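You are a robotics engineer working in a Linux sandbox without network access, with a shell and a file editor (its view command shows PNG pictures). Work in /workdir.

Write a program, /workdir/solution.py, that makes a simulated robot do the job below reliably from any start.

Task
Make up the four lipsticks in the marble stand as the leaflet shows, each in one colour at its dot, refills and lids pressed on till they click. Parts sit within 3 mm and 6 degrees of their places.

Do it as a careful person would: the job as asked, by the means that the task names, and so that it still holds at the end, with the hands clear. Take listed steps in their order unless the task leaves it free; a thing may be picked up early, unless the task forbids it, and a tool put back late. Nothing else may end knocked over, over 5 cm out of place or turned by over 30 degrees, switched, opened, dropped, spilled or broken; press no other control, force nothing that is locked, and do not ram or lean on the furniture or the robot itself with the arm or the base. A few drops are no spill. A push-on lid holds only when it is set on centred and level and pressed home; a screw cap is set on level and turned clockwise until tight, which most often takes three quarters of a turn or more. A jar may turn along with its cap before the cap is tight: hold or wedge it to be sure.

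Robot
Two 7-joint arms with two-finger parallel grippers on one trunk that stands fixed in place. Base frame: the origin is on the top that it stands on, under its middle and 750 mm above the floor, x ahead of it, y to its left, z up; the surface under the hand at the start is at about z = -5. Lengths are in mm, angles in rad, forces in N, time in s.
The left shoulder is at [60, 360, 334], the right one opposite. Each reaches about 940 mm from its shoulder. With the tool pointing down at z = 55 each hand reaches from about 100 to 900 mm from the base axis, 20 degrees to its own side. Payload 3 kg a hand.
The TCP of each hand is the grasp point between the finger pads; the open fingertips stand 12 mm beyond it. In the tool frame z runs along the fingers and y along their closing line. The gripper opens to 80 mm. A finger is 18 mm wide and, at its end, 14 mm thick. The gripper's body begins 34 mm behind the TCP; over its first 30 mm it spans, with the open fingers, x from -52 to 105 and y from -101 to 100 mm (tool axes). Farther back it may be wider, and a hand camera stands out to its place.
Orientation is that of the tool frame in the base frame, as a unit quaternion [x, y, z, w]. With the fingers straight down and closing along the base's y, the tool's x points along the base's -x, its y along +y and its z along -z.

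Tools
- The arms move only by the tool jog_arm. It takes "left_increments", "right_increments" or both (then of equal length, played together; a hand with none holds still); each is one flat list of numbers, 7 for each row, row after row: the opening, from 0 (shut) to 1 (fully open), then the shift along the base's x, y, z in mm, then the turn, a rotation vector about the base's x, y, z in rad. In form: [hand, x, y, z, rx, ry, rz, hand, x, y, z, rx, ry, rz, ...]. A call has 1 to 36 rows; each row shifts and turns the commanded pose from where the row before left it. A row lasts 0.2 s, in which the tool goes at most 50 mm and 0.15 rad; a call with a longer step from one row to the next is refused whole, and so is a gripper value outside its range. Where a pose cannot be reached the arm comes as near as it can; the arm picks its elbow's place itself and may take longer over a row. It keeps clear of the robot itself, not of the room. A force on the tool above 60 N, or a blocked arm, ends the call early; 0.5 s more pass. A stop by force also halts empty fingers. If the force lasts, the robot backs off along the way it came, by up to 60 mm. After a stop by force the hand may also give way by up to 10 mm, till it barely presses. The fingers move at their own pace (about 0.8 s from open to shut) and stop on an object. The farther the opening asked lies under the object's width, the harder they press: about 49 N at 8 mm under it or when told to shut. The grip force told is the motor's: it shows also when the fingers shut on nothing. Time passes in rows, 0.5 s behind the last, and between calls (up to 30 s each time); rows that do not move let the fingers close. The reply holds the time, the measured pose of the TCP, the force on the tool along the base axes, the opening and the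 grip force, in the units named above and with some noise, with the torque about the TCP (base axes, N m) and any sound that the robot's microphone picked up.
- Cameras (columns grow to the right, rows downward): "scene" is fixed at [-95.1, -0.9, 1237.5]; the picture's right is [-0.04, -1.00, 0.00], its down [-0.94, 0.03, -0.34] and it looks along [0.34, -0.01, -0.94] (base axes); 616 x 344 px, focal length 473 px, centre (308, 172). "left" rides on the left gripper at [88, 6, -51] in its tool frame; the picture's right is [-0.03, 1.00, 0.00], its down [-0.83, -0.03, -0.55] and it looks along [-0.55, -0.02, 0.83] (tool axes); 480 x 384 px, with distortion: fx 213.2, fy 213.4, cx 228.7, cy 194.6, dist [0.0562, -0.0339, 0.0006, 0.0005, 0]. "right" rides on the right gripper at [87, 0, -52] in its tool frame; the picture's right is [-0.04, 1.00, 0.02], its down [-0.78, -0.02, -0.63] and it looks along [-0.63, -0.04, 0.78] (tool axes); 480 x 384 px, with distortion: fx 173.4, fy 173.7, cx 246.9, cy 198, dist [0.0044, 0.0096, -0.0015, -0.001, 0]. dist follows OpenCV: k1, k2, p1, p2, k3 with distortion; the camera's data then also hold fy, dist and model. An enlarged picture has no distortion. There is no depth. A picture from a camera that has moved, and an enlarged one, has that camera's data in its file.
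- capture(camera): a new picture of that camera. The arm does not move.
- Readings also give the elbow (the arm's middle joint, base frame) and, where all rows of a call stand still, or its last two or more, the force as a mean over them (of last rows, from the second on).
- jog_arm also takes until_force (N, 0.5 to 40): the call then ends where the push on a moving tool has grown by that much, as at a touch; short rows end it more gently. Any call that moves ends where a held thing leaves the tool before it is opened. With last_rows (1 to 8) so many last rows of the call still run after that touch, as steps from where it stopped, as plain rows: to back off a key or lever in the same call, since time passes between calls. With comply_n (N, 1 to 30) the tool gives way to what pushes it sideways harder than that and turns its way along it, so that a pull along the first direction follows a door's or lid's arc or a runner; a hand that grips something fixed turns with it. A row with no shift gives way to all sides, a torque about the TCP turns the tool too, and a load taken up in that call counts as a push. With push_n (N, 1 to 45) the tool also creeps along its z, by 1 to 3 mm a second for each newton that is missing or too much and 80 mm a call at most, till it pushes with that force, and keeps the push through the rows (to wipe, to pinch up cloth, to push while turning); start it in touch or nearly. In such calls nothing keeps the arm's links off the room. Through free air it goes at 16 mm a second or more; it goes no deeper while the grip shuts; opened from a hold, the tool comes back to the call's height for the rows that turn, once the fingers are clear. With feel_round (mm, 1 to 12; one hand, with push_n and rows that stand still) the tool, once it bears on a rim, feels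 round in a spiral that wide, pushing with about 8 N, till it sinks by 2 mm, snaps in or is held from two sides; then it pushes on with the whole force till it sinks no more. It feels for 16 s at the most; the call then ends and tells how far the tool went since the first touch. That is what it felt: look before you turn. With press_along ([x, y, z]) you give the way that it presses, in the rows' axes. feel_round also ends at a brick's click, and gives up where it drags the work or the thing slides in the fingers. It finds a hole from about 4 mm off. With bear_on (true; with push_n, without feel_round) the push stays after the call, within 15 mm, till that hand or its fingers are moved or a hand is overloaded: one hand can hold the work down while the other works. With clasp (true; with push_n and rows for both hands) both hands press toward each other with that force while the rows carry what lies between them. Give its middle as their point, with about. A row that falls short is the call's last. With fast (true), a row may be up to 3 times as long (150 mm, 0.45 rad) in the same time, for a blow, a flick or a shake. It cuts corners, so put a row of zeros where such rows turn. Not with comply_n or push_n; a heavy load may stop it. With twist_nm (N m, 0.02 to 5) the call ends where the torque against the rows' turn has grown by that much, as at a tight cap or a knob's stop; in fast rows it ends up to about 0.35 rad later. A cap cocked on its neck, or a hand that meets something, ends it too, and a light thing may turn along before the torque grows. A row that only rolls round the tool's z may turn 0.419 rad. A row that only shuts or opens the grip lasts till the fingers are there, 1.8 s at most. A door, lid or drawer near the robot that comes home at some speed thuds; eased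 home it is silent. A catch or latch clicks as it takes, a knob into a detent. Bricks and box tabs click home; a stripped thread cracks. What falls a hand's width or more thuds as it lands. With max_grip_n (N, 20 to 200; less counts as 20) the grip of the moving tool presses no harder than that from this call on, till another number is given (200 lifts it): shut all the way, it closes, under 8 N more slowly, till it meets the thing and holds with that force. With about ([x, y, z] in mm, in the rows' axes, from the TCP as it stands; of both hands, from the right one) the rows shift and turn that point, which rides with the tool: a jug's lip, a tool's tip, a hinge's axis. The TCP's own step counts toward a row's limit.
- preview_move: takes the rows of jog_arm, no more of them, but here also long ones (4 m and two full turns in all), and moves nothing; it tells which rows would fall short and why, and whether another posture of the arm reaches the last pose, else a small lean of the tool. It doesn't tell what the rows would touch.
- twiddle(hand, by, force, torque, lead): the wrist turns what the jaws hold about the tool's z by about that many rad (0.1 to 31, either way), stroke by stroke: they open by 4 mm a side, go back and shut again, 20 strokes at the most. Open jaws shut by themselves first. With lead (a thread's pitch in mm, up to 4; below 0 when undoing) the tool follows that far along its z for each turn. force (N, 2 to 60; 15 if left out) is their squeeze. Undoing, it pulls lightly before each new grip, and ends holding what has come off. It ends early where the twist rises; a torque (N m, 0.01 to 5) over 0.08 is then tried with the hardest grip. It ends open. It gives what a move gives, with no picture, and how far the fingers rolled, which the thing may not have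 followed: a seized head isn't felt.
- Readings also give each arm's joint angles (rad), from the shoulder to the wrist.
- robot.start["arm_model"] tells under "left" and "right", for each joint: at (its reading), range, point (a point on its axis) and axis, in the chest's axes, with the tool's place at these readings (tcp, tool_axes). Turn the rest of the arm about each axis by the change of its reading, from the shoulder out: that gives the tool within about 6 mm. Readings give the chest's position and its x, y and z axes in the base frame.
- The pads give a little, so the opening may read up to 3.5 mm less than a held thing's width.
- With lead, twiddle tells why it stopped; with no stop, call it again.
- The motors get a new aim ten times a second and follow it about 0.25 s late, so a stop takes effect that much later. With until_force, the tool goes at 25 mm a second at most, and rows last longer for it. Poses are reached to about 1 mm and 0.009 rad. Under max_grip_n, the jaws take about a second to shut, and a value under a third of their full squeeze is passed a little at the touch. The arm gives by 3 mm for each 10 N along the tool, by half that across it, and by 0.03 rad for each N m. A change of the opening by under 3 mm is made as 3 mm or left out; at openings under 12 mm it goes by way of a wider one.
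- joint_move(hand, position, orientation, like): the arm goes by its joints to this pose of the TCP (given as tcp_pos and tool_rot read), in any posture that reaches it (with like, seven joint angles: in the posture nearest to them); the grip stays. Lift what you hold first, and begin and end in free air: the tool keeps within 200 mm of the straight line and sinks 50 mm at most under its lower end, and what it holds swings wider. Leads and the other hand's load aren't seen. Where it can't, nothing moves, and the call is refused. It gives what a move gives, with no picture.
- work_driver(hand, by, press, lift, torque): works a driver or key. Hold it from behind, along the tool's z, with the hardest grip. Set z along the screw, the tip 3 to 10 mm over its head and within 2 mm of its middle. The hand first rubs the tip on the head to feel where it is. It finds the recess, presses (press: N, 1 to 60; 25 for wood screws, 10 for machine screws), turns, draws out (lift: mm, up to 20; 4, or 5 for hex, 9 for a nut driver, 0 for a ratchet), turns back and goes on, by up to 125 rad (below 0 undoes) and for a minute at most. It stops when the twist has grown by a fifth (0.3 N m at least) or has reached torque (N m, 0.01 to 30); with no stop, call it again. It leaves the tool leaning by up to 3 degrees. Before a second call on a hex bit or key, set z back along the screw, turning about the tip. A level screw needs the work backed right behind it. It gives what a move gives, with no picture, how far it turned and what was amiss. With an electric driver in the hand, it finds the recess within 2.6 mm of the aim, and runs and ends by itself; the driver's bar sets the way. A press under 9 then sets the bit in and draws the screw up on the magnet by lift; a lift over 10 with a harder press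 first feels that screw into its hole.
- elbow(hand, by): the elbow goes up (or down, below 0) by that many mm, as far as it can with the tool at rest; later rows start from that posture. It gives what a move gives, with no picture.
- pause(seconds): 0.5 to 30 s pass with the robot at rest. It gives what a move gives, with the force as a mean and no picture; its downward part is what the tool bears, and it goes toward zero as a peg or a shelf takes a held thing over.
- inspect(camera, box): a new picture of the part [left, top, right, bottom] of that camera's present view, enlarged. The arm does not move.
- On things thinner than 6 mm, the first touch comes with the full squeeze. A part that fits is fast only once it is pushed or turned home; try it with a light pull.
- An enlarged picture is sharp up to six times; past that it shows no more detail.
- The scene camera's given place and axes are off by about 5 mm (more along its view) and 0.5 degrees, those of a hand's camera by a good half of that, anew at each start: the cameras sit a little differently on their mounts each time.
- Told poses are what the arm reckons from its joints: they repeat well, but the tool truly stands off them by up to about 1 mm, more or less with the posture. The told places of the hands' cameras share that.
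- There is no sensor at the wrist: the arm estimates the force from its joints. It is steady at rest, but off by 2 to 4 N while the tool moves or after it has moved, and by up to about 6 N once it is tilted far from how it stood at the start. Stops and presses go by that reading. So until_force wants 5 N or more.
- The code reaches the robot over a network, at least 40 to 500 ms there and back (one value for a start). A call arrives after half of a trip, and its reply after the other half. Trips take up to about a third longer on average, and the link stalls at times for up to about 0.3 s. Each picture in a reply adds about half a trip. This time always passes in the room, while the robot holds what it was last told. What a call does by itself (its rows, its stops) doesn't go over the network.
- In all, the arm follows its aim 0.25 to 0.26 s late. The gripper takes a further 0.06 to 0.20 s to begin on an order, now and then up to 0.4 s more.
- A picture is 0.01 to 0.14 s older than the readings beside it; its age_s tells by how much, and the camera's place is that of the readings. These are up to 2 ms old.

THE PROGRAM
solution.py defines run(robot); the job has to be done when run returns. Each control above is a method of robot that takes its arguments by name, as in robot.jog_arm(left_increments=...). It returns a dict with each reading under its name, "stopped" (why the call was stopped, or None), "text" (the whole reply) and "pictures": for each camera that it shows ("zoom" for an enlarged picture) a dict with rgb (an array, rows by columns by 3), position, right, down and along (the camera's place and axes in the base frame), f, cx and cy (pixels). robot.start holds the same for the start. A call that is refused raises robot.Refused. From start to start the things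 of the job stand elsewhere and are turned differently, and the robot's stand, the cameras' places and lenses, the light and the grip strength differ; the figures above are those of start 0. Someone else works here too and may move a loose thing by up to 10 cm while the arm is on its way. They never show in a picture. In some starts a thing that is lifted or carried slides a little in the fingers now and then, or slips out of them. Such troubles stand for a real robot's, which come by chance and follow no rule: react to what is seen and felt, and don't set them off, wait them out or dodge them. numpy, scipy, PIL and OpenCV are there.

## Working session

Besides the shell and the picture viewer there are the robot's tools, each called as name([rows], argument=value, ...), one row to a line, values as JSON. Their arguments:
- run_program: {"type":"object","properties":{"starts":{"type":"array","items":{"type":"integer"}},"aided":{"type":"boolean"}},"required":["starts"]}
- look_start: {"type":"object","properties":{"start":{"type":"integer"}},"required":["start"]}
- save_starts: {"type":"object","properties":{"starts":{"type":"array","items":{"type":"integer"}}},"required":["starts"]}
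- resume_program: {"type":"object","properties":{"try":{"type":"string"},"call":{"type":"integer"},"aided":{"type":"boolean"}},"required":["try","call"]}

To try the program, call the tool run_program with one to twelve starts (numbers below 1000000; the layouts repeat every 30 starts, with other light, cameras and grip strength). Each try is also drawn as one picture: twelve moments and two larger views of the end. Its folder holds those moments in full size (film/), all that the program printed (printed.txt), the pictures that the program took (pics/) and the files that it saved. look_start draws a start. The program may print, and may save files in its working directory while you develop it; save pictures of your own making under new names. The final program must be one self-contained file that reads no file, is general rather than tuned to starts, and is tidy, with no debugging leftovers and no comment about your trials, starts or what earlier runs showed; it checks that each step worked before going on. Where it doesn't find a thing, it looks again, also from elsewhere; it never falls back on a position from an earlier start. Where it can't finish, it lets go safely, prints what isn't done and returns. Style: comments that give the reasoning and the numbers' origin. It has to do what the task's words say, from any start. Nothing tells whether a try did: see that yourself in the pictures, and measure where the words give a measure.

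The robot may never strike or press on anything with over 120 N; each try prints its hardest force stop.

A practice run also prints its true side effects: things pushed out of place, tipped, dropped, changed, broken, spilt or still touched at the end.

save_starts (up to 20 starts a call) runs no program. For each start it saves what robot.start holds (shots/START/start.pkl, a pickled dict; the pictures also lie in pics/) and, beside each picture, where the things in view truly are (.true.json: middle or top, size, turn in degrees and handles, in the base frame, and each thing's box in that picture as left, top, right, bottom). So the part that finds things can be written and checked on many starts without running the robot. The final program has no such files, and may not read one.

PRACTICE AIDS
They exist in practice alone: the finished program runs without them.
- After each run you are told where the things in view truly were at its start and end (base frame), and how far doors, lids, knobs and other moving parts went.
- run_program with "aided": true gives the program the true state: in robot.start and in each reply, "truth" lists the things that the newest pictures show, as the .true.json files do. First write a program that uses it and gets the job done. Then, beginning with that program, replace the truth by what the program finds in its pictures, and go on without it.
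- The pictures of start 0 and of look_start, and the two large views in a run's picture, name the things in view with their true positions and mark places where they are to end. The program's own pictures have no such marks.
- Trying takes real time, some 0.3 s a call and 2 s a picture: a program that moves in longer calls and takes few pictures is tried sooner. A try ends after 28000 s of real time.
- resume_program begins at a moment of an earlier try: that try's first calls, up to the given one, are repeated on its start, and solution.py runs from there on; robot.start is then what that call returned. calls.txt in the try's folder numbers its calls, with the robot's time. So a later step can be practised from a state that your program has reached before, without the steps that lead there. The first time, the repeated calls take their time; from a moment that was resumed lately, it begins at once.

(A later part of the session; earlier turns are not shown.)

```bash
cd /workdir/dev; cat src/90*
```

```text
# ------------------------------------------------------------------- the job

HARDEST_PRESS = 55.0   # N; a click takes up to 42, the reading is off by up to 6, and the robot stops at 60
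MOST_SETBACKS = 12     # for one part


class Job:
    def __init__(self, robot):
        self.link, self.room = Link(robot), Room()
        self.arms = [Arm(self.link, hand) for hand in HANDS]
        self.mover = Mover(self.arms, self.room)
        self.planner = Planner(self.mover)
        self.eyes = Eyes(self.link, self.planner)
        self.setbacks = collections.Counter()
        self.stale = False   # whether the whole table wants a new look

    def approach(self, key, plan):
        """Bring a hand before a loose part, and plan anew after a close look at it."""
        for looks in range(4):
            option = plan(self.room.loose[key])
            if not option:
                raise Blocked(f"there is no room for a hand at the {self.room.loose[key]}")
            option.arm.let_go(max(option.opening, 26))   # so that the fingers do not hide the part
            if looks and is_before(option.arm, option.poses[1]):
                break
            self.mover.go(option)
            if looks < 3:
                self.planner.spurned.append(option.poses[1])
                self.eyes.look_closely(option.arm, key)
                self.planner.spurned.pop()
        option.arm.let_go(option.opening)
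        option.arm.line(backed(option.poses[1], 42))
        return option

    def nudge(self, key):
        """Push a part, slowly and with no more than a touch, to where there is more room round it."""
        option = self.approach(key, self.planner.nudge)
        part, arm, (_, start, *_, end) = self.room.loose[key], option.arm, option.poses
        self.planner.spurned.append(start)
        if arm.feel_to(start, 5.0) < 3:
            arm.feel_to(end, 3.0)
            self.room.loose[key] = part.at(part.pose.shifted((arm.pose.p - start.p) * [1, 1, 0]))
        arm.line(backed(arm.pose, HOVER), 10.0)

    def pick(self, key):
        option = self.approach(key, self.planner.grasp)
        part, arm, (hover, grip, clear, lifted) = self.room.loose[key], option.arm, option.poses
        if arm.feel_to(grip, 5.0) < 3:
            arm.close_on(part, option.grip.span, option.grip.squeeze)
        if not arm.load:
            self.planner.spurned.append(grip)
            arm.let_go(option.opening)
            arm.line(hover)
            raise Setback(f"the {arm.hand} hand did not get hold of the {part}")
        del self.room.loose[key]
        for goal, step in ((clear, 5.0), (lifted, 15.0)):
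            arm.line(goal, step)
        arm.check_hold()

    def put_down(self, arm):
        """Set the held part on a free piece of the table, from where it can be taken in a better grip."""
        option = self.planner.free_place(arm)
        if not option:
            raise Setback(f"there is no free place for the {arm.load}")
        above, down = option.poses
        self.mover.go(option)
        arm.line(down.shifted(20 * UP))
        arm.feel_to(down.shifted(-4 * UP), 2.5)
        self.room.loose[arm.load.key] = arm.held
        arm.let_go(option.opening)
        arm.line(above)

    def hand_over(self, giver):
        """A part that was taken by its foot goes to the other hand, which takes it by its top."""
        taker = self.mover.partner(giver)
        postures = self.planner.handover(giver)
        if not postures:
            return self.put_down(giver)
        width = 2 * giver.load.radius
        self.mover.park(taker)
        taker.let_go(width + 2 * PLAYS[0])
        for arm, posture in zip((giver, taker), postures):
            self.mover.travel(arm, posture)
            giver.check_hold()
        hover = taker.pose
        self.eyes.see_load(giver, taker.camera.look_at(ball(giver.held.middle, 42)))
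        part = giver.held
        grip = Pose(part.pose.world(UP * top_grip_height(part)), frame(-part.axis, hover.R[:, 0]))
        gap = Hand(taker, grip.p, grip.R, taker.opening).gap_to(Hand(giver, giver.pose.p, giver.pose.R, giver.opening))[0]
        if gap < 2 or not hover.near(backed(grip, HOVER), 25, 0.25):
            raise Setback(f"the {part} has shifted in the {giver.hand} hand")
        taker.line(backed(grip, 42))
        if taker.feel_to(grip, 5.0) < 3:
            taker.close_on(part, width)
        if not taker.load:
            taker.let_go(width + 2 * PLAYS[0])
            taker.line(backed(grip, HOVER))
            raise Setback(f"the {taker.hand} hand did not get hold of the {part}")
        giver.let_go(width + 2 * PLAYS[1])
        giver.line(backed(giver.pose, 40))
        taker.check_hold()

    def press(self, arm):
        """Push down in steps, each mm of which adds about 3 N, until it clicks; then take the push off."""
        for _ in range(18):
            spare = HARDEST_PRESS - arm.force[2]
            if self.link.clicked or spare < 3:
                break
            arm.jog(-UP * (2 if spare > 10 else 1), np.zeros(3), 2, rest=2)
        if arm.aim.p[2] < arm.pose.p[2]:
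            arm.jog((arm.pose.p[2] - arm.aim.p[2]) * UP, np.zeros(3), 3)
        return self.link.clicked

    def press_lid(self, arm, top):
        """A lid's smooth wall may slide through the pads before it clicks, so the shut fingertips press on its top."""
        touching, opening = Pose(top + TIP_REACH * UP, frame(-UP, arm.pose.R[:, 0])), arm.opening
        arm.line(touching.shifted(10 * UP), 12.0)
        arm.set_opening(0)
        arm.feel_to(touching.shifted(-4 * UP), 2.5)
        self.press(arm)
        arm.line(touching.shifted(10 * UP), 5.0)
        arm.let_go(opening)
        return self.link.clicked

    def come_off(self, arm, key):
        """Rise from a seated part. Should it cling to a pad, it is wiped off while its hole still guides it."""
        rise = 8.0   # half the depth of a hole
        raised = arm.pose.shifted(rise * UP)
        arm.line(raised, 4.0, rest=1)
        for stroke in (6, 8, 10, 10):   # 10 mm keep the fingers off the neighbours
            if not self.eyes.has_risen(arm, key, rise):
                break
            for side in (1, -1, 0):
                arm.line(raised.shifted(side * stroke * raised.R[:, 0]), 4.0)

    def lower_in(self, arm, home, above):
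        """Slide the held part into its seat; a refill, whose soft bullet cannot be pressed on, until it clicks."""
        part, mouth = arm.load, self.planner.mouth(arm.load)
        arm.line(home.shifted((mouth + 10) * UP))
        arm.line(home.shifted((mouth + 3) * UP), 4.0, rest=2)
        arm.check_hold()
        self.link.clicked = False
        arm.feel_to(home.shifted(-4 * UP), 2.5)
        arm.check_hold()
        # Holes, cases and sleeves are all over 14 mm deep; the clicks lie in the last few.
        deep_enough = home.p[2] + (3 if part.kind == "case" else 7)
        if deep_enough < arm.pose.p[2] < home.p[2] + mouth + 2:
            arm.feel_for_hole()
        gone_in = arm.pose.p[2] < deep_enough
        if not gone_in or (part.kind == "refill" and not self.press(arm)):
            arm.line(Pose([*arm.pose.p[:2], above.p[2]], arm.pose.R), 8.0)
            raise Setback(f"the {part} did not " + ("click" if gone_in else "go in"))

    def insert(self, arm):
        part, option = arm.load, self.planner.insertion(arm, arm.load)
        if not option:
            return self.put_down(arm)
        above, _, planned = option.poses
        self.mover.go(option)
        self.planner.spurned.append(planned)
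        foot = self.eyes.see_seat(arm)
        home = setting_down(arm.load, foot, UP, planned.R)
        if not (held_by_top(arm.load) and home.near(planned, 5, 0.06)):
            self.planner.spurned.pop()
            raise Setback(f"the {part} has shifted in the {arm.hand} hand")
        self.lower_in(arm, home, above)
        arm.let_go(option.opening)
        self.come_off(arm, part.key)
        fast = part.kind != "lid" or self.link.clicked or self.press_lid(arm, foot + part.length * UP)
        arm.line(home.shifted(HOVER * UP), 12.0)
        if not fast:
            self.room.loose[part.key] = self.room.stand.seat(*part.key)
            raise Setback(f"the {part} did not click")
        self.planner.spurned.pop()
        self.room.seated.add(part.key)
        self.eyes.check_home(arm, part.key)

    def next_part(self, keys):
        """Lying parts next to the stand go first, before tall ones in it are in the hand's way."""
        def rank(key):
            part = self.room.loose[key]
            option = self.planner.grasp(part)
            return (not option, self.setbacks[key] // 3, bool(option) and option.grip.squeeze < 200,
                    abs(part.axis[2]) > 0.75, self.room.stand.box.distance(part.middle))
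        return min(keys, key=rank)

    def bring_home(self, key):
        """From wherever the part is: take it, turn it over or shift it as needed, and put it in."""
        for _ in range(8):
            holder = next((arm for arm in self.arms if arm.load), None)
            if not holder:
                try:
                    self.pick(key)
                except Blocked:
                    self.make_room(key)
            elif holder.load.key != key or self.setbacks[key] % 4 == 3:
                self.setbacks[key] += holder.load.key == key   # a grip that keeps failing is given up once
                self.put_down(holder)
            elif held_by_top(holder.load):
                self.insert(holder)
            else:
                self.hand_over(holder)
            if key in self.room.seated:
                return
        raise Setback("no grip leads on")

    def make_room(self, key):
        part = self.room.loose[key]
        neighbours = [other for other in self.room.loose.values()
                      if other is not part and other.distance(part.surface()).min() < 30 and self.planner.grasp(other)]
        if neighbours:
            self.pick(min(neighbours, key=lambda other: other.distance(part.middle)).key)
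        else:
            self.nudge(key)

    def find_all(self):
        """Every part has to be known, if only so that no hand runs into it."""
        wanted = {key for key in self.eyes.missing() if self.setbacks[key] < MOST_SETBACKS}
        for attempt in range(4):
            if self.stale or (attempt and wanted & self.eyes.missing()):
                self.eyes.survey()
                self.stale = False
            self.eyes.search(wanted)
        for key in wanted & self.eyes.missing():
            self.setbacks[key] = MOST_SETBACKS

    def recover(self, setback):
        """Note what the hands still hold, and lift them clear."""
        print(f"Setback: {setback}.")
        for arm in self.arms:
            if arm.load and arm.opening < THINNEST:
                arm.let_go(FULL_OPENING / 2)
            if arm.pose.p[2] < self.room.table + 110:
                arm.line(Pose([*arm.pose.p[:2], self.room.table + 120], arm.pose.R))
        if isinstance(setback, Blocked):   # with nothing else left, what failed before gets another chance
            self.planner.spurned.clear()
        self.stale |= isinstance(setback, (Lost, Blocked)) or bool(self.eyes.missing())

    def due(self):
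        """The parts still to do in the first of the leaflet's steps that is not finished."""
        for step, kind in enumerate(KINDS):
            keys = [(kind, colour) for colour in range(4)
                    if (kind, colour) not in self.room.seated and self.setbacks[kind, colour] < MOST_SETBACKS
                    and all((below, colour) in self.room.seated for below in KINDS[:step])]
            if keys:
                return keys
        return []

    def work(self):
        while keys := self.due():
            key = next((arm.load.key for arm in self.arms if arm.load and arm.load.key in keys), None)
            try:
                if self.stale or not key:
                    self.find_all()
                if key or set(keys) & set(self.room.loose):
                    key = key or self.next_part([k for k in keys if k in self.room.loose])
                    self.bring_home(key)
            except Setback as setback:
                self.setbacks[key or keys[0]] += 2 if isinstance(setback, Blocked) else 1
                self.recover(setback)

    def prepare(self):
        for _ in range(3):
            try:
                for arm in self.arms:
                    arm.line(Pose([*arm.pose.p[:2], 400], arm.pose.R), 40.0)
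                self.eyes.get_to_know()
                return True
            except Setback as setback:
                print(f"Setback: {setback}.")
        return False

    def finish(self):
        """Leave nothing in the hands, take them clear, and tell what is not done."""
        for arm in self.arms:
            try:
                if arm.load:
                    self.put_down(arm)
                self.mover.park(arm)
            except Setback as setback:
                self.recover(setback)
        done = self.room.seated - self.room.doubtful
        undone = [f"{COLOURS[colour]} {kind}" for kind in KINDS for colour in range(4) if (kind, colour) not in done]
        print("Not in place: " + ", ".join(undone) + "." if undone else "All four lipsticks are made up.")


def run(robot):
    job = Job(robot)
    if job.prepare():
        job.work()
    job.finish()
```

```bash
cd /workdir/dev; cat src/75* 
```

```text
# ------------------------------------------------------ ways to hold and place

HOVER = 60.0       # a look is taken from this far before a grip
TIP_GAP = 1.5      # between the fingertips and what a part lies on
RUN_UP = 4.0       # between the fingertips and a part that they are to push
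YAWS = np.radians(np.arange(0, 360, 15))
PLAYS = (7.0, 4.5, 3.0, 2.0)
LEANS = np.radians([0, 12, -12, 24, -24])   # of the tool, about the fingers' closing line
MORE_LEANS = np.setdiff1d(np.radians(np.arange(-60, 61, 6)), LEANS)

GENTLE = 20.0      # N; the lightest grip, used wherever a pad may touch a bullet

# The span is what the open fingers have to pass, with one of the plays on either side.
Grip = collections.namedtuple("Grip", "pose span cost squeeze plays", defaults=[200, PLAYS])


def top_grip_height(part):
    """Where the TCP is on a part held from its top: the fingertips stay 4 mm clear of what it goes into.

    A refill is held by its gold sleeve, with the bullet free between the fingers.
    """
    top = part.sections[3, 2] if part.kind == "refill" else part.length
    return top - {"case": 2, "refill": 4.2, "lid": 6}[part.kind]


def top_grip(part, roll):
    return part.pose @ downward(UP * top_grip_height(part), roll)


def held_by_top(load):
    """Held so that it can be put in: foot first, with the fingertips well back from the foot."""
    return load.axis[2] < -0.85 and load.pose.local(np.zeros(3))[2] > top_grip_height(load) - (4, 4, 9)[KINDS.index(load.kind)]


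def is_before(arm, grip):
    return arm.pose.near(backed(grip, HOVER), 20, 0.2)


def fingers_fit(pose, opening, solids):
    """A quick test, before the whole hand is tried."""
    return all(solid.distance(pose.world(finger_points(round(opening)))).min() > 0.8 for solid in solids)


def hidden_share(arm, pose, points, screens):
    eye = (pose @ arm.camera.mount).p
    return np.any([screen.hides(eye, points) for screen in screens if screen.distance(points).min() < 100]
                  + [np.zeros(len(points), bool)], axis=0).mean()


def standing_grips(part, leans):
    upright = part.axis[2] > 0
    place = part.pose.world(UP * (top_grip_height(part) if upright else 1.0))
    for yaw, lean in itertools.product(YAWS, leans):
        axes = frame(-part.axis if upright else part.axis, heading(yaw)) @ turn([0, lean, 0])
        corner = FINGERTIP * (np.cos(lean) - 1) + PAD_HALF * np.sin(abs(lean))   # a leaning pad reaches this much lower
        yield Grip(Pose(place + corner * UP, axes), 2 * part.radius, 6 * abs(lean))


def lowered(part, place, axes, span):
    """The pose with the place between the pads and the fingertips off what the part lies on, if there is one.

    With it comes a cost for a shallow grip: the pads' rounded tips may squeeze a part out.
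    """
    lowest = (finger_points(round(span + 10)) @ axes[2]).min() + place[2]
    depth = max((part.middle[2] - part.radius + TIP_GAP - lowest) / -axes[2, 2], 0)
    if depth < FINGERTIP - 3:
        yield Pose(place - depth * axes[:, 2], axes), 4 * ramp(FINGERTIP - depth, 6.5, 3)


def crosswise_grips(part, leans):
    """Across a lying part's foot, or, if need be askew, across its middle."""
    down = frame(part.axis, -UP)[:, 0]
    # At the foot, the pads leave a refill's sleeve and 25 mm of the others free for the second hand.
    free_from = (SEATS["lid"] - SEATS["refill"]) * part.scale if part.kind == "refill" else part.length - 25
    twists = [(roll, 0) for roll in (0, 7, -7, 13, -13)] + [(0, skew) for skew in (15, -15, 30, -30, 42, -42)]
    for side, lean, (roll, skew) in itertools.product((-1, 1), leans, np.radians(twists)):
        axes = turn(part.axis * roll + down * skew) @ frame(down, side * part.axis) @ turn([0, lean, 0])
        at_foot = min(free_from - PAD_HALF - 2.5 - 8 * abs(lean), 8.0)
        for height in [0.48 * part.length] + ([] if skew else [at_foot]):
            span = 2 * (part.radius_at(height + 4) + PAD_HALF * np.sin(abs(skew))) / np.cos(skew)
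            cost = 4 * abs(lean) + 10 * abs(roll) + 6 * abs(skew) + 0.3 * (side > 0) + 3 * (height != at_foot)
            for pose, shallow in lowered(part, part.pose.world(UP * height), axes, span):
                yield Grip(pose, span, cost + shallow, GENTLE if skew else 200)


def lengthwise_grips(part, leans):
    """Where no finger fits beside a lying part, it is taken by its ends."""
    down = frame(part.axis, -UP)[:, 0]
    for skew, aside in itertools.product(np.radians(np.arange(-20, 21, 4)), np.arange(-6, 6.1, 1.5)):
        along = turn(down * skew) @ part.axis
        across = np.cross(along, down)
        middle = part.middle + aside * across
        # How far each pad reaches onto its end of the part.
        overlap = min(PAD_HALF + 0.6 * part.radius_at(z) - abs((part.pose.world(z * UP) - middle) @ across)
                      for z in (0, part.length))
        span = np.ptp(part.surface() @ along)
        for side, lean in itertools.product((-1, 1), leans if overlap > 2.5 else ()):
            cost = 10 + 4 * (abs(lean) + abs(skew) + ramp(overlap, 8, 2) ** 2)
            for pose, shallow in lowered(part, middle, frame(down, side * across) @ turn([0, lean, 0]), span):
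                yield Grip(pose, span, cost + shallow, GENTLE, PLAYS[:2])


def pushing_poses(part, way):
    """Poses, with their costs, that have the shut fingertips just off the table behind a lying part."""
    rear = part.middle + ((part.surface() - part.middle) @ way).min() * way - part.radius * UP
    side = np.cross(UP, way)
    for yaw, lean in itertools.product(YAWS[::2], np.radians([0, 10, -10, 23, -23, 42])):
        axes = turn(UP * yaw) @ frame(-UP, way) @ turn([0, lean, 0])
        points = finger_points(3) @ axes.T
        tips = points[points[:, 2] < points[:, 2].min() + 1.5 * part.radius]
        place = rear - ((tips @ way).max() + RUN_UP) * way - (tips @ side).mean() * side + (TIP_GAP - tips[:, 2].min()) * UP
        for aside in (0, 3.5, -3.5, 7, -7):
            yield Pose(place + aside * side, axes), 3 * abs(lean) + 3 * abs(np.sin(2 * yaw)) + 0.2 * abs(aside)


class Planner:
    """Chooses grips, handovers and places."""

    def __init__(self, mover):
        self.mover, self.room = mover, mover.room
        self.spurned = []   # poses at which something went wrong; others are preferred from then on

    def failures(self, pose):
        return sum(pose.near(bad, 15, 0.6) for bad in self.spurned)

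    def grudge(self, pose):
        return 2.5 * self.failures(pose)

    def view(self, place, heights, arms=None, yaws=YAWS):
        """A pose from which a hand's camera sees the place in the middle of its picture."""
        options = []
        for arm, (rank, height), yaw in itertools.product(arms or self.mover.arms, enumerate(heights), yaws):
            lens = arm.camera.mount.p
            # 30 degrees off the vertical, the parts show their sides and their gold does not glare.
            back = (height - lens[2]) * np.tan(np.radians(30)) - lens[0]
            options.append(Option(arm, [downward(place + height * UP - back * heading(yaw), yaw)], 0.7 * rank,
                                  plays=(arm.opening / 2,)))
        return self.mover.choose(options, limit=3.5)   # no look is worth a contorted arm

    def grasp(self, part):
        """Poses: for the look, the grip, and lifted."""
        screens, sequels = self.room.blocks() + self.room.parts([part.key]), {}
        neighbours = [solid for solid in screens if solid.distance(part.middle) < 70]

        def sequel(arm, grip):
            load = as_load(part, grip.pose)
            name = (arm, round(grip.span), *np.round(load.axis, 1), round(load.pose.local(np.zeros(3))[2] / 3))
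            if name not in sequels:
                if held_by_top(load):
                    insertion = self.insertion(arm, load)
                    sequels[name] = min(0.5 * insertion.cost, 5) if insertion else 6
                else:
                    sequels[name] = 0 if self.handover_rolls(arm, load, grip.span) else 4
            return sequels[name] + 4 * hidden_share(arm, backed(grip.pose, HOVER), part.surface()[18::3], screens)

        best, families = None, [standing_grips] if abs(part.axis[2]) > 0.75 else [crosswise_grips, lengthwise_grips]
        for (leans, good_enough), family in itertools.product([(LEANS, 14), (MORE_LEANS, 19)], families):
            if not best or best.cost > good_enough:
                best = self.mover.choose([
                    Option(arm, [backed(grip.pose, HOVER), *(grip.pose.shifted(lift * UP) for lift in (0, 20, 75))],
                           grip.cost + self.grudge(grip.pose) - is_before(arm, grip.pose), grip.span, grip.plays,
                           functools.partial(sequel, arm, grip), grip)
                    for grip in family(part, leans)
                    if fingers_fit(grip.pose, grip.span + 2 * grip.plays[-1], neighbours) and self.failures(grip.pose) < 2
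                    for arm in self.mover.arms],
                    [part.key], best.cost if best else np.inf) or best
        return best

    def nudge(self, part):
        """Poses for the look, behind a hemmed-in lying part, and on to where the shut fingers have pushed it."""
        if abs(part.axis[2]) > 0.3:
            return None
        surface = part.surface()
        solids = [solid for solid in self.mover.fixtures() + self.room.parts([part.key]) if solid.distance(part.middle) < 220]

        def gaps(shift):
            return np.array([solid.distance(surface + shift).min() for solid in solids])

        # A slot between two blocks lets a part out only along itself.
        ways = [*ROUND, *(side * box.pose.R[:, 0] for box in self.room.blocks() for side in (-1, 1))]
        wanted = np.array([80 if solid in TRUNK else 30 for solid in solids])
        pushes = [(4 * ramp(gaps(length * way), wanted, -2).sum() + length / 100, length, way)
                  for way, length in itertools.product(ways, (25, 50, 85, 120))
                  if all(np.all(gaps(step * way) > np.minimum(gaps(0), 2) - 2.5) for step in np.arange(length, 0, -12))]
        for _, length, way in sorted(pushes, key=lambda push: push[0])[:80]:
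            options = []
            for start, cost in pushing_poses(part, way):
                poses = [backed(start, HOVER), *(start.shifted(step * way) for step in np.linspace(0, length + RUN_UP, 5))]
                if self.failures(start) < 2 and all(fingers_fit(pose, 3, solids) for pose in poses[1::2]):
                    options += [Option(arm, poses, cost + self.grudge(start) - is_before(arm, start), plays=(1.5,))
                                for arm in self.mover.arms]
            best = self.mover.choose(options, [part.key])
            if best:
                return best
        return None

    def handover_rolls(self, giver, load, width):
        """The other hand's grips on the top of the load, in the giver's frame, that leave room between the hands."""
        grips = [top_grip(load.at(Pose(load.pose.p, frame(load.axis, [0, 1, 0]))), roll) for roll in YAWS[::2]]
        poses = [backed(grip, back) for grip in grips for back in (0, HOVER / 2, HOVER)]
        places, axes = [pose.p for pose in poses], [pose.R for pose in poses]
        gaps = least([Hand(self.mover.partner(giver), places, axes, 2 * (load.radius + play)).gap_to(
            Hand(giver, np.zeros(3), np.eye(3), width + 2 * play)) for play in (0, PLAYS[0])], len(grips))
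        return [grip for grip, gap in zip(grips, gaps) if gap > 3.5] if abs(load.axis[1]) < 0.15 else []

    def handover(self, giver):
        """Postures for the giver and, a little before its grip, the taker; or None."""
        taker, load = self.mover.partner(giver), giver.load
        grips = self.handover_rolls(giver, load, giver.opening)
        side = np.sign(taker.kinematics.shoulder[1])
        # The tool is to point down as far as the part's direction lets it; a coaxial one may roll freely.
        in_hand = [Pose(load.middle, frame(load.axis, down))
                   for down in ([UP] if abs(load.axis[2]) < 0.97 else ROUND[::9])]

        def strain(arm, pose):
            return arm.kinematics.strain(arm.kinematics.postures(pose)).min(initial=20)

        meetings = []
        # Low is preferred: a part that slips then does not roll far.
        for hold, x, y, z, yaw, rise in itertools.product(in_hand, (300, 380, 460), (-70, 70), (150, 220, 320),
                                                          (-0.5, 0, 0.5), (0.0, 0.45, 0.8)):
            toward = np.cos(rise) * heading(side * np.pi / 2 + yaw) + np.sin(rise) * UP
            pose = Pose([x, y, self.room.table + z], frame(toward, -UP)) @ hold.inverse()
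            cost = strain(giver, pose) + z / 150 + np.linalg.norm(pose.p - giver.pose.p) / 1000
            if cost < 7:
                # With the fingers crossed, the taker's camera sees a slide best and its pads undo a swing.
                meetings += [(cost + strain(taker, backed(pose @ grip, HOVER / 2)) - abs(grip.R[1, 0]), pose, pose @ grip)
                             for grip in grips]
        for cost, give, take in sorted(meetings, key=lambda meeting: meeting[0])[:400]:
            paths = {giver: [give, backed(give, 40)], taker: [backed(take, HOVER), take]}
            hands = [Hand(arm, [pose.p for pose in path], [pose.R for pose in path], 40) for arm, path in paths.items()]
            if any(min(self.mover.room_gap(hand).min(), hand.lowest().min() - self.room.table - TRAVEL_FLOOR) < 20
                   for hand in hands):
                continue
            giving = self.mover.reach(giver, paths[giver], giver.opening, self.mover.parked(taker), 5)[0]
            taking = None if giving is None else self.mover.reach(taker, paths[taker], 40, giving, 5)[0]
            if taking is not None:
                return giving, taking
        return None

    def mouth(self, part):
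        """How far over its seat a part's foot is when it first meets the hole, the case or the bullet."""
        kind = KINDS.index(part.kind)
        below = self.room.stand.seat(KINDS[kind - 1], part.colour)
        top = below.pose.p[2] + below.length if kind else self.room.stand.pose.p[2]
        return top - self.room.stand.seat(*part.key).pose.p[2]

    def insertion(self, arm, load):
        """Poses: for the look from over the seat, half way, and home."""
        seat, others = self.room.stand.seat(*load.key), self.room.parts([load.key])
        tallest = max([self.room.table + TRAVEL_FLOOR + 5] + [part.pose.p[2] + part.length for part in self.room.seated_parts()])
        # From 22 mm up, the part does not hide the mouth from the camera.
        lift = max(self.mouth(load) + 22, tallest + 10 - seat.pose.p[2])
        marks = seat.pose.world(self.mouth(load) * UP / 2 + 15 * ROUND[::6])
        screens = [part for part in others if part.colour != load.colour]
        options = []
        for yaw in YAWS:
            home = setting_down(load, seat.pose.p, UP, downward(seat.pose.p, yaw).R)
            above = home.shifted(lift * UP)
            options.append(Option(arm, [above, home.shifted(20 * UP), home],
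                                  2 * hidden_share(arm, above, marks, screens) + self.grudge(home), 2 * load.radius, (5.0, 3.0)))
        return self.mover.choose(options, but=[load.key])

    def free_place(self, arm):
        """Poses over and at a place on the table with room all round the held part."""
        load, room = arm.load, self.room
        spots = np.array(list(itertools.product(range(180, 520, 20), range(-320, 321, 20), [room.table + 10])))
        free = np.min([solid.distance(spots) for solid in self.mover.fixtures() + room.parts()], axis=0)
        free = np.minimum(free, room.leaflet.box.distance(spots) - 45)
        costs = 6 * ramp(free, 75, 35) + np.linalg.norm(spots - arm.pose.p, axis=1) / 300 + 2 * ramp(spots[:, 0], 300, 150)
        options = []
        for k, yaw in itertools.product([k for k in np.argsort(costs)[:60:3] if free[k] > 35], YAWS[::2]):
            axes = downward(spots[k], yaw).R
            axis = axes @ load.axis
            # A case or lid is stood on its foot if the hand can lean that far; a slim refill only if it is upright.
            stands = axis[2] > 0.85 if load.kind == "refill" else not -0.85 < axis[2] < 0.45
            axis = np.sign(axis[2]) * UP if stands else unit(axis * [1, 1, 0])
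            middle = [*spots[k, :2], room.table + (load.length / 2 if axis[2] else load.radius)]
            pose = setting_down(load, middle - axis * load.length / 2, axis, axes)
            pose = pose.shifted(UP * max(room.table + 1.5 - Hand(arm, pose.p, pose.R, arm.opening + 12).lowest()[0], 0))
            options.append(Option(arm, [pose.shifted(75 * UP), pose], costs[k], arm.opening, (6.0,)))
        return self.mover.choose(options)


def setting_down(load, foot, axis, axes):
    """The tool pose, turned as little as may be from the axes, that gives a held part that foot and axis."""
    axes = swing(axes @ load.axis, axis) @ axes
    return Pose(foot - axes @ load.pose.p, axes)
```

```bash
cd /workdir/dev; cat src/80* 
```

```text
# ------------------------------------------------------------------- looking

WORK_AREA = np.array([(-60.0, -600.0), (720.0, 600.0)])   # all of the table that the arms can work on
TABLE_TINT = (0.97, 1.0, 1.04)                            # the grey table, next to the marble's white
TIP_REACH = FINGERTIP + 0.4                               # the TCP over a surface when a touch stops it


def spread(low, high, z, step):
    return np.array(list(itertools.product(np.arange(low[0], high[0], step), np.arange(low[1], high[1], step), [z])))


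def marble(stand):
    return stand.pose.world(spread((-100, -28), (100, 28), 0, 4) * stand.scale)


class Eyes:
    """Keeps the room's model true to what the cameras see."""

    def __init__(self, link, planner):
        self.planner, self.mover, self.room = planner, planner.mover, planner.room
        self.scene = Camera(link, "scene")

    def overview(self, camera):
        return camera.tiles(spread(*WORK_AREA, self.room.table, 40), 0.85)

    def top_view(self, pictures, middle=None, radius=0.0):
        if middle is None:
            return TopView(pictures, *WORK_AREA, self.room.table + 10, 0.8)
        return TopView(pictures, middle[:2] - radius, middle[:2] + radius, self.room.table + 10, 0.6 if radius < 150 else 0.8)

    def go_and_see(self, place, heights, arms=None, yaws=YAWS):
        """Bring a hand's camera over a place. Returns that arm, or None if none gets there."""
        option = self.planner.view(place, heights, arms, yaws)
        if option:
            self.mover.go(option)
        return option and option.arm

    def some_yaws(self):
        """Sides picked by chance, so that a second look does not meet the same glare."""
        return self.mover.chance.choice(YAWS, 4, replace=False)

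    def note_blocks(self, view):
        room = self.room
        room.stand = room.stand or find_stand(view, room)
        room.leaflet = room.leaflet or find_leaflet(view, room)
        if room.stand and room.leaflet:
            room.rack = find_rack(view, room) or room.rack

    def note_stand(self, seen):
        """It may have been moved, but not up or down."""
        self.room.stand = seen.at(Pose([*seen.pose.p[:2], self.room.stand.pose.p[2]], frame(UP, seen.pose.R[:, 0])))

    def note_parts(self, view):
        """Parts that are wholly in the view replace what was known of them and of their places."""
        noted = []
        for key, (part, _) in find_parts(view, self.room).items():
            columns, rows = np.int32(np.clip(view.project(part.surface()), 0, view.size - 1)).T
            if np.mean(view.valid[rows, columns] & view.shows(part.surface())) > 0.9 and key not in self.room.seated:
                self.room.loose = {other.key: other for other in self.room.loose.values() if part.distance(other.middle) > 4}
                self.room.loose[key] = part
                noted.append(key)
        return noted

    def get_to_know(self):
        """Find everything, and measure the cameras, the set's scale and the table's height."""
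        room, middle = self.room, spread((150, -300), (450, 300), self.room.table, 10)
        room.stand = room.leaflet = room.rack = None
        self.mover.park(*self.mover.arms)
        tiles = self.overview(self.scene)
        self.scene.balance(tiles, middle, TABLE_TINT)
        view = self.top_view(tiles)
        self.note_blocks(view)
        for arm in self.mover.arms:
            if not (room.stand and room.leaflet and room.rack) and self.go_and_see(np.array([400.0, 0, 0]), [400], [arm], [0]):
                pictures = self.overview(arm.camera)
                arm.camera.balance(pictures, middle, TABLE_TINT)
                self.note_blocks(self.top_view(pictures))
        if not (room.stand and room.leaflet):
            raise Setback("the stand or the leaflet is not to be seen")
        self.note_parts(view)
        self.calibrate_hands()

        self.mover.park(*self.mover.arms)
        picture = self.scene.look_at(ball(room.stand.middle, 160))
        seen = find_stand(self.top_view([picture], room.stand.middle, 200), room)
        if seen:
            self.scene.balance(tiles + [picture], marble(seen))
            correction = scene_correction(picture.pose, seen, room.stand)
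            self.scene.correction @= correction
            for tile in tiles:
                tile.pose @= correction
            view = self.top_view(tiles)
            room.leaflet, room.loose = find_leaflet(view, room) or room.leaflet, {}
            self.note_blocks(view)
            self.note_parts(view)

    def calibrate_hands(self):
        """Each hand looks at the stand from high up, then from lower down and turned either way."""
        room, views = self.room, []
        for arm in self.mover.arms:
            facing = np.arctan2(*(room.stand.middle - arm.kinematics.shoulder)[1::-1])
            for heights, turns in (((230, 190), (0, -0.4, 0.4)), ((115, 160), (1.3, 1.0, 1.6)), ((115, 160), (-1.3, -1.0, -1.6))):
                if self.go_and_see(room.stand.middle, heights, [arm], facing + np.array(turns)):
                    picture, seen = self.sight_stand(arm)
                    views.append((arm.hand, picture, seen))
                    room.stand = seen
        corrections, stand, worst = calibrate(views, room.stand, self.touch_stand(self.mover.arms[-1]))
        if worst > 2.5 or len(views) < 5:
            raise Setback("the hands' views of the stand do not agree")
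        room.stand, room.table = stand, stand.pose.p[2] - Stand.SIZE[2] * stand.scale
        for arm in self.mover.arms:
            arm.camera.correction @= corrections[arm.hand]

    def sight_stand(self, arm):
        for radius in (130, 300):
            middle = self.room.stand.middle
            picture = arm.camera.look_at(middle + (self.room.stand.box.edges() - middle) * radius / 115,
                                         middle + (radius - 80) * ROUND)
            if not self.room.seated:
                arm.camera.balance([picture], marble(self.room.stand))
            seen = find_stand(self.top_view([picture], middle, radius + 15), self.room)
            if seen:
                return picture, fit(seen, picture, (5, 5, 5, 0.005, 0.005, 0.03), 2.0, self.room.seated_parts())[0]
        raise Lost("the stand is not where it was")

    def touch_stand(self, arm):
        """The height of the stand's top, by a light touch of the shut fingers between its dots."""
        spot = self.room.stand.pose.world([0, -8, TIP_REACH])
        option = self.mover.choose([Option(arm, [downward(spot + lift * UP, yaw) for lift in (70, 8)], plays=(5.0,))
                                    for yaw in YAWS])
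        if not option:
            raise Setback("there is no room to touch the stand")
        arm.set_opening(0)
        self.mover.go(option)
        arm.line(Pose(spot + 20 * UP, option.poses[0].R))
        left = arm.feel_to(Pose(spot - 18 * UP, option.poses[0].R), 2.0)
        top = arm.pose.p[2] - TIP_REACH
        arm.line(option.poses[0])
        arm.set_opening(FULL_OPENING / 2)
        if left < 1.5:
            raise Setback("the fingers did not meet the stand")
        return top

    def survey(self):
        """With the arms out of the way, all things anew from the scene camera."""
        self.mover.park(*self.mover.arms)
        view = self.top_view(self.overview(self.scene))
        seen = find_stand(view, self.room)
        if seen and not seen.pose.near(self.room.stand.pose, 8, 0.02):
            self.note_stand(seen)
        self.note_blocks(view)
        self.note_parts(view)

    def missing(self):
        there = self.room.seated | set(self.room.loose) | {arm.load.key for arm in self.mover.arms if arm.load}
        return set(itertools.product(KINDS, range(4))) - there

    def look_round(self, place):
        place = np.array([*place[:2], self.room.table])
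        with contextlib.suppress(Setback):   # a look that no arm gets to is left out
            arm = self.go_and_see(place, (210, 280), yaws=self.some_yaws()) or self.go_and_see(place, (210, 280))
            if arm:
                self.note_parts(self.top_view(arm.camera.tiles(place + 150 * ROUND, 1.0), place, 210))

    def search(self, wanted):
        """The hands look over the table, first under the scene camera, to which a case there is only a glare."""
        spots = [(170, 120), (170, -120), (400, 0), (400, 250), (400, -250), (260, 420), (260, -400),
                 (580, 400), (580, -330)]
        spots.sort(key=lambda spot: np.linalg.norm(spot - self.scene.pose.p[:2] - [150, 0]))
        for spot in spots + [(80, 150), (80, -150)]:   # beside the head, the arms have least room
            if wanted & self.missing():
                self.look_round(spot)

    def look_closely(self, arm, key):
        """The part before the hand, to a fraction of a millimetre, and its neighbours."""
        room, expected = self.room, self.room.loose[key]
        picture = arm.camera.look_at(ball(expected.middle, 55))
        if room.rack and room.rack.box.distance(expected.middle) < 45:
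            rack, support = fit(room.rack, picture, (2, 2, 0, 0, 0, 0.01), 4.0, room.parts() + [room.stand.box])
            room.rack = rack if support > 0.5 else room.rack
        if room.leaflet.box.distance(expected.middle) < 45:
            leaflet, support = fit(room.leaflet, picture, (0, 2, 0, 0, 0, 0.005), 4.0, room.parts() + room.blocks()[:-1],
                                   room.leaflet.pose.R)
            room.leaflet = leaflet if support > 0.6 else room.leaflet
        del room.loose[key]
        known = key in self.note_parts(self.top_view([picture], expected.middle, 110))
        if known or all(other.distance(expected.middle) > 4 for other in room.loose.values()):
            part, support = fit(room.loose.get(key, expected), picture, (3, 3, 0.4, 0.02, 0.02, 0.1), 2.0 if known else 5.0,
                                room.blocks() + room.parts([key]))
            if support > (0.3 if known else 0.6):
                room.loose[key] = part
                return
        room.loose.pop(key, None)
        self.look_round(expected.middle)
        raise Setback(f"the {expected} is not where it was")

    def see_load(self, holder, picture):
        """How the part really sits in the fingers; it may have slid or swung between the pads."""
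        expected, axes = holder.held, holder.pose.R
        screens = [box.carried(holder.pose) for box in holder.blinds()]
        best, best_support = fit(expected, picture, (0.7, 0.7, 1.0, 0.01, 0.02, 0.01), 2.0, screens, axes)
        # One picture tells distance poorly, so a slide has to explain it clearly better than none.
        to_beat = best_support + 0.12
        slides = [Pose(slide, np.eye(3)) for slide in (np.zeros(3), *(7 * ROUND[::6, [0, 2, 1]]))]
        swings = [Pose(np.zeros(3), turn([0, way * angle, 0])) for angle in np.arange(0.2, 1.5, 0.2) for way in (-1, 1)]
        for change in slides + swings:
            if best_support > 0.85:
                break
            part, support = fit(expected.at(holder.pose @ change @ holder.load.pose), picture,
                                (5, 1.5, 5, 0.02, 0.2, 0.02), 4.0, screens, axes)
            if support > max(best_support, to_beat):
                best, best_support = part, support
        if best_support < 0.45:
            raise Setback(f"the {expected} is not to be made out in the {holder.hand} hand")
        holder.load = best.at(holder.pose.inverse() @ best.pose)

    def see_stand(self, arm, picture):
        room = self.room
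        screens = room.parts() + ([arm.held] if arm.load else [])
        stand, support = fit(room.stand, picture, (4, 4, 1, 0.002, 0.002, 0.03), 5.0, screens)
        # Glare can wash out the dots; then a part that sits in the stand may vouch for its place.
        if support < 0.5 and not any(self.see_seated(arm, picture, stand, key)[1] > 0.7 for key in room.seated):
            self.note_stand(self.sight_stand(arm)[1])
            raise Setback("the stand has been moved")
        self.note_stand(stand)
        return stand

    def see_seated(self, arm, picture, stand, key, slack=(1, 1, 0, 0, 0, 0)):
        """A part in its seat, and its support. A case has nearly a millimetre of play in its hole."""
        screens = [stand.box] + self.room.parts([key]) + ([arm.held] if arm.load else [])
        return fit(stand.seat(*key), picture, slack, 3.0, screens)

    def see_seat(self, arm):
        """Where the held part's foot has to go. Part and seat are in one picture, so the camera's errors cancel."""
        kind, colour = arm.load.key
        picture = arm.camera.look_at(ball(self.room.stand.seat("case", colour).middle, 48),
                                     ball(arm.held.middle, arm.load.length / 2 + 8))
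        self.see_load(arm, picture)
        stand = self.see_stand(arm, picture)
        foot = stand.seat(kind, colour).pose.p
        if kind == "case":
            return foot
        expected = stand.seat(KINDS[KINDS.index(kind) - 1], colour)
        below, support = self.see_seated(arm, picture, stand, expected.key)
        if support < 0.3:
            self.check_home(arm, expected.key)
            raise Setback(f"the {expected} is hard to make out from this side")
        return foot + below.pose.p - expected.pose.p

    def has_risen(self, arm, key, rise):
        """Whether a part that was let go in its seat has come up with the hand."""
        stand = self.room.stand
        picture = arm.camera.look_at(ball(stand.seat(*key).middle, 36))
        screens = [stand.box] + self.room.parts([key]) + [box.carried(arm.pose) for box in arm.blinds()]
        down, up = (fit(stand.seat(*key).at(stand.seat(*key).pose.shifted(lift * UP)), picture,
                        (3, 3, 0.5, 0.06, 0.06, 0), 5.0, screens)[1] for lift in (0, rise))
        return up > down

    def check_home(self, arm, key):
        """A part has to be seen in its seat, from here or else from one of three other sides."""
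        room = self.room
        for look in range(4):
            seat = room.stand.seat(*key)
            with contextlib.suppress(Setback):
                if not look or self.go_and_see(seat.middle, (110, 150), [arm], self.some_yaws()):
                    picture = arm.camera.look_at(ball(room.stand.seat("case", key[1]).middle, 48), ball(seat.middle, 36))
                    stand = self.see_stand(arm, picture)
                    part, support = self.see_seated(arm, picture, stand, key, (1, 1, 5, 0.02, 0.02, 0))
                    if support > 0.4 and part.pose.near(stand.seat(*key).pose, 2.5, 0.08):   # inside 3 mm and 6 degrees
                        return room.doubtful.discard(key)
        # A case can be taken up and put in again. What has clicked is one piece with its case, and is left alone.
        if seat.kind == "case":
            room.seated.remove(key)
        else:
            room.doubtful.add(key)
        raise Lost(f"the {seat} is not to be seen in its place")
```

```bash
cd /workdir/dev; cat lg.sh; ./lg.sh 039_start19 895 976 170
```

```text
#!/bin/sh
# lg.sh run from to
sed -n "$2,$3p" /workdir/runs/$1/log.txt | grep -v -E ' joi .*dq 0.[01]. *$' | grep -v 'plan grasp' | sed 's/stopped in row/STOP/;s/([a-z]* hand): the force on the tool changed by as mu[ch]*//;s/  */ /g' | cut -c1-${4:-150}
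 #591 930s jog l [ 404.6 -188.5 5.3] F [0.2 3.9 1.1] o 21.1 
 #592 931s jog l [ 404.6 -188.5 5.3] F [0.5 3.7 0.9] o 21.1 
 #593 932s jog l [ 403.9 -188.7 24.6] F [ 0.2 0.5 -0.2] o 21.1 
 #594 934s jog l [ 404.7 -188.1 80.1] F [-0.4 3.7 -1. ] o 21.1 
HAND_OVER left
 plan handover left -> none 0.1s
PUT_DOWN left
 plan free_place left -> left cost 0.6 w 21.1 o 33.1 z [-0.2 0.1 -1. ] x [-1. -0. 0.2] 0.0s
 #596 941s jog l [ 319.3 -180.5 27.6] F [ 1.1 -0.3 2.2] o 21.1 
 #597 944s jog l [ 319.8 -180.3 6.2] F [0.3 0.4 2.3] o 21.1 STOP 10 
 #598 945s jog l [ 319.7 -180.4 6.5] F [2.7 0.2 0.8] o 33.0 
 #599 947s jog l [ 319.6 -180.2 82.4] F [1.1 1.7 1.9] o 33.2 
PICK ('lid', 1)
 #600 948s jog l [ 319.6 -180.3 82.7] F [1. 0.2 0. ] o 36.0 
 look_closely left ('lid', 1)
 note_parts 
 orange lid [ 319 -175 1] [ 1. -0. 0.]
 fit pic115 orange lid sup 0.97 d [-0. -0. 0.] rot [ 0. 0. -0.1]
 look_closely left ('lid', 1)
 note_parts 
 orange lid [ 319 -175 1] [ 1. -0. 0.]
 fit pic116 orange lid sup 0.95 d [-0.1 0.1 -0. ] rot [0. 0.3 0.2]
 #605 953s jog l [ 304.6 -180.5 49.3] F [0.3 2.2 1. ] o 36.0 
 #606 956s jog l [ 303.9 -175.1 7.9] F [1.9 0.4 0.2] o 36.0 
 #607 957s jog l [ 303.9 -175.1 7.8] F [1.8 0.6 0.2] o 20.6 
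 #608 958s jog l [ 303.9 -175.1 7.8] F [1.8 0.6 0.1] o 20.6 
 #609 960s jog l [ 303.9 -175.1 27.4] F [0. 1.7 0.7] o 20.6 
 #610 961s jog l [ 304. -174.8 82.8] F [ 0.5 -0.4 -0.1] o 20.6 
HAND_OVER left
 plan handover left -> ok 0.9s
 #611 964s jog r [ 400.1 -324.5 619.8] F [-0.4 1.9 -1.7] o 35.7 
 fit pic117 orange lid sup 1.00 d [-0.1 -0.1 0.1] rot [0. 0.2 0.1]
 #616 972s jog r [ 405.1 -116.9 165.9] F [ 2.5 3.1 -0.4] o 35.7 
 #617 974s jog r [387.6 -84. 147.9] F [ 2. 0.8 -2.7] o 35.7 
 #618 975s jog r [387.5 -84. 147.8] F [ 1.7 1. -2.4] o 21.8 
 #619 976s jog r [387.5 -84. 147.8] F [ 1.6 0.5 -2.4] o 21.8 
 #620 978s jog l [372.1 -55.8 139.2] F [0.1 1.2 1.6] o 31.6 
 #621 978s jog l [363.4 -40.3 174.6] F [-2. 1.1 1. ] o 31.6 
INSERT right
 see_seat right
 fit pic118 orange lid sup 0.96 d [-0.1 -0.3 0. ] rot [ 0.1 -0. -0. ]
 fit pic118 Stand sup 0.83 d [-0. 0.2 -0.3] rot [-0. -0. 0.]
 fit pic118 orange refill sup 0.71 d [-0.6 0. 0. ] rot [0. 0. 0.]
 #629 990s jog r [357.4 28.7 123.4] F [ 0.7 1.5 -1.5] o 21.8 
 #630 991s jog r [357. 28.5 116.1] F [ 0.6 1.1 -1.2] o 21.8 
 #631 996s jog r [357.7 28.9 74.5] F [ 1.7 -0.1 0. ] o 21.8 STOP 19 
 #632 997s jog r [357.7 28.8 74.5] F [ 1.7 0.3 -1.4] o 31.6 
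COME_OFF right ('lid', 1)
 #633 998s jog r [357.5 28.9 81.7] F [ 0.8 1.5 -0.9] o 31.6 
 fit pic119 orange lid sup 0.95 d [0.5 0.5 0.3] rot [ 0.2 0.9 -0. ]
 fit pic119 orange lid sup 0.59 d [-5.7 0.2 -0.2] rot [0.5 1.6 0. ]
 #635 1000s jog r [357.4 27.3 101. ] F [ 1.2 0.6 -0.8] o 31.6 
 #636 1001s jog r [357.5 27.5 101. ] F [ 1.2 0.7 -0.8] o 0.0 
 #637 1003s jog r [358.2 28.8 92.6] F [0.9 1.1 1.5] o 0.0 STOP 6 
PRESS right
 #638 1004s jog r [358. 28.2 92.6] F [0.6 2. 4.4] o 0.0 
 #639 1006s jog r [358. 28.5 92.3] F [0.8 1.9 9. ] o 0.0 
 #640 1007s jog r [358.2 29.2 91.2] F [ 0.6 0.9 11.2] o 0.0 heard: snap
 #641 1009s jog r [358.1 28.3 91.3] F [1.3 1.4 1.5] o 0.0 
 #642 1010s jog r [357.4 27.8 101.6] F [ 1.5 0.8 -1.9] o 0.0 
 #643 1011s jog r [357.4 27.8 101.6] F [ 1.4 0.9 -1.6] o 32.0 
 #644 1012s jog r [357.6 28.5 133.3] F [ 1.2 1.7 -2.5] o 32.0 
 check_home right ('lid', 1)
 fit pic120 Stand sup 0.86 d [0.2 0. 0. ] rot [ 0. -0. 0.]
 fit pic120 orange lid sup 0.83 d [-0.2 0.4 -0.3] rot [-0. 0.2 0. ]
```

```bash
cd /workdir/dev; grep -n -E "PRESS|check_home|INSERT|snap" ../runs/039_start19/log.txt | cut -c1-150; ls ../runs/039_start19; tail -5 ../runs/039_start19/printed.txt
```

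```text
61:INSERT left
75: check_home left ('case', 3)
127:INSERT right
141: check_home right ('case', 2)
194:INSERT right
209: check_home right ('case', 1)
228:INSERT right
260:INSERT right
275: check_home right ('case', 0)
297:INSERT right
332:INSERT right
367:INSERT right
397:PRESS right
405:   #262 419s jog r [381.5  74.3  49.4] F [-7.3 -7.3 30. ] o 15.8   heard: snap
413: check_home right ('refill', 0)
435:INSERT right
444:PRESS right
453:   #291 468s jog r [337.  -11.1  49.6] F [-9.2 -8.  39.8] o 15.8   heard: snap
461: check_home right ('refill', 2)
516:INSERT left
525:PRESS left
532:   #346 548s jog l [315.3 -55.5  50.4] F [-3.8  7.1 30.3] o 15.8   heard: snap
540: check_home left ('refill', 3)
651:INSERT right
677:PRESS right
684:   #454 705s jog r [362.1  28.   50.4] F [-6.4 -1.3 28.5] o 15.6   heard: snap
692: check_home right ('refill', 1)
738:INSERT right
750:   #496 773s jog r [336.1 -14.1  73.7] F [ 0.4  1.8 -1.1] o 21.9  stopped in row 19 (right hand): the force on the tool changed by as mu heard: sn
757: check_home right ('lid', 2)
795:INSERT right
814:   #539 844s jog r [313.6 -56.3  92.9] F [-0.3  0.4  0.3] o 0.0  stopped in row 6 (right hand): the force on the tool changed by as muc heard: sna
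815:PRESS right
819: check_home right ('lid', 3)
857:INSERT right
869:   #576 902s jog r [380.5  71.3  73.9] F [-1.8  0.8 -1.7] o 21.8  stopped in row 19 (right hand): the force on the tool changed by as mu heard: sn
876: check_home right ('lid', 0)
942:INSERT right
964:PRESS right
967:   #640 1007s jog r [358.2  29.2  91.2] F [ 0.6  0.9 11.2] o 0.0   heard: snap
972: check_home right ('lid', 1)
calls.txt
film
film.png
log.txt
looks.pkl
pics
printed.txt
solution.py
Setback: the red refill has slipped out of the right hand.
Setback: the purple refill has slipped out of the left hand.
Setback: the orange refill has slipped out of the right hand.
Setback: the orange refill has slipped out of the right hand.
All four lipsticks are made up.
```

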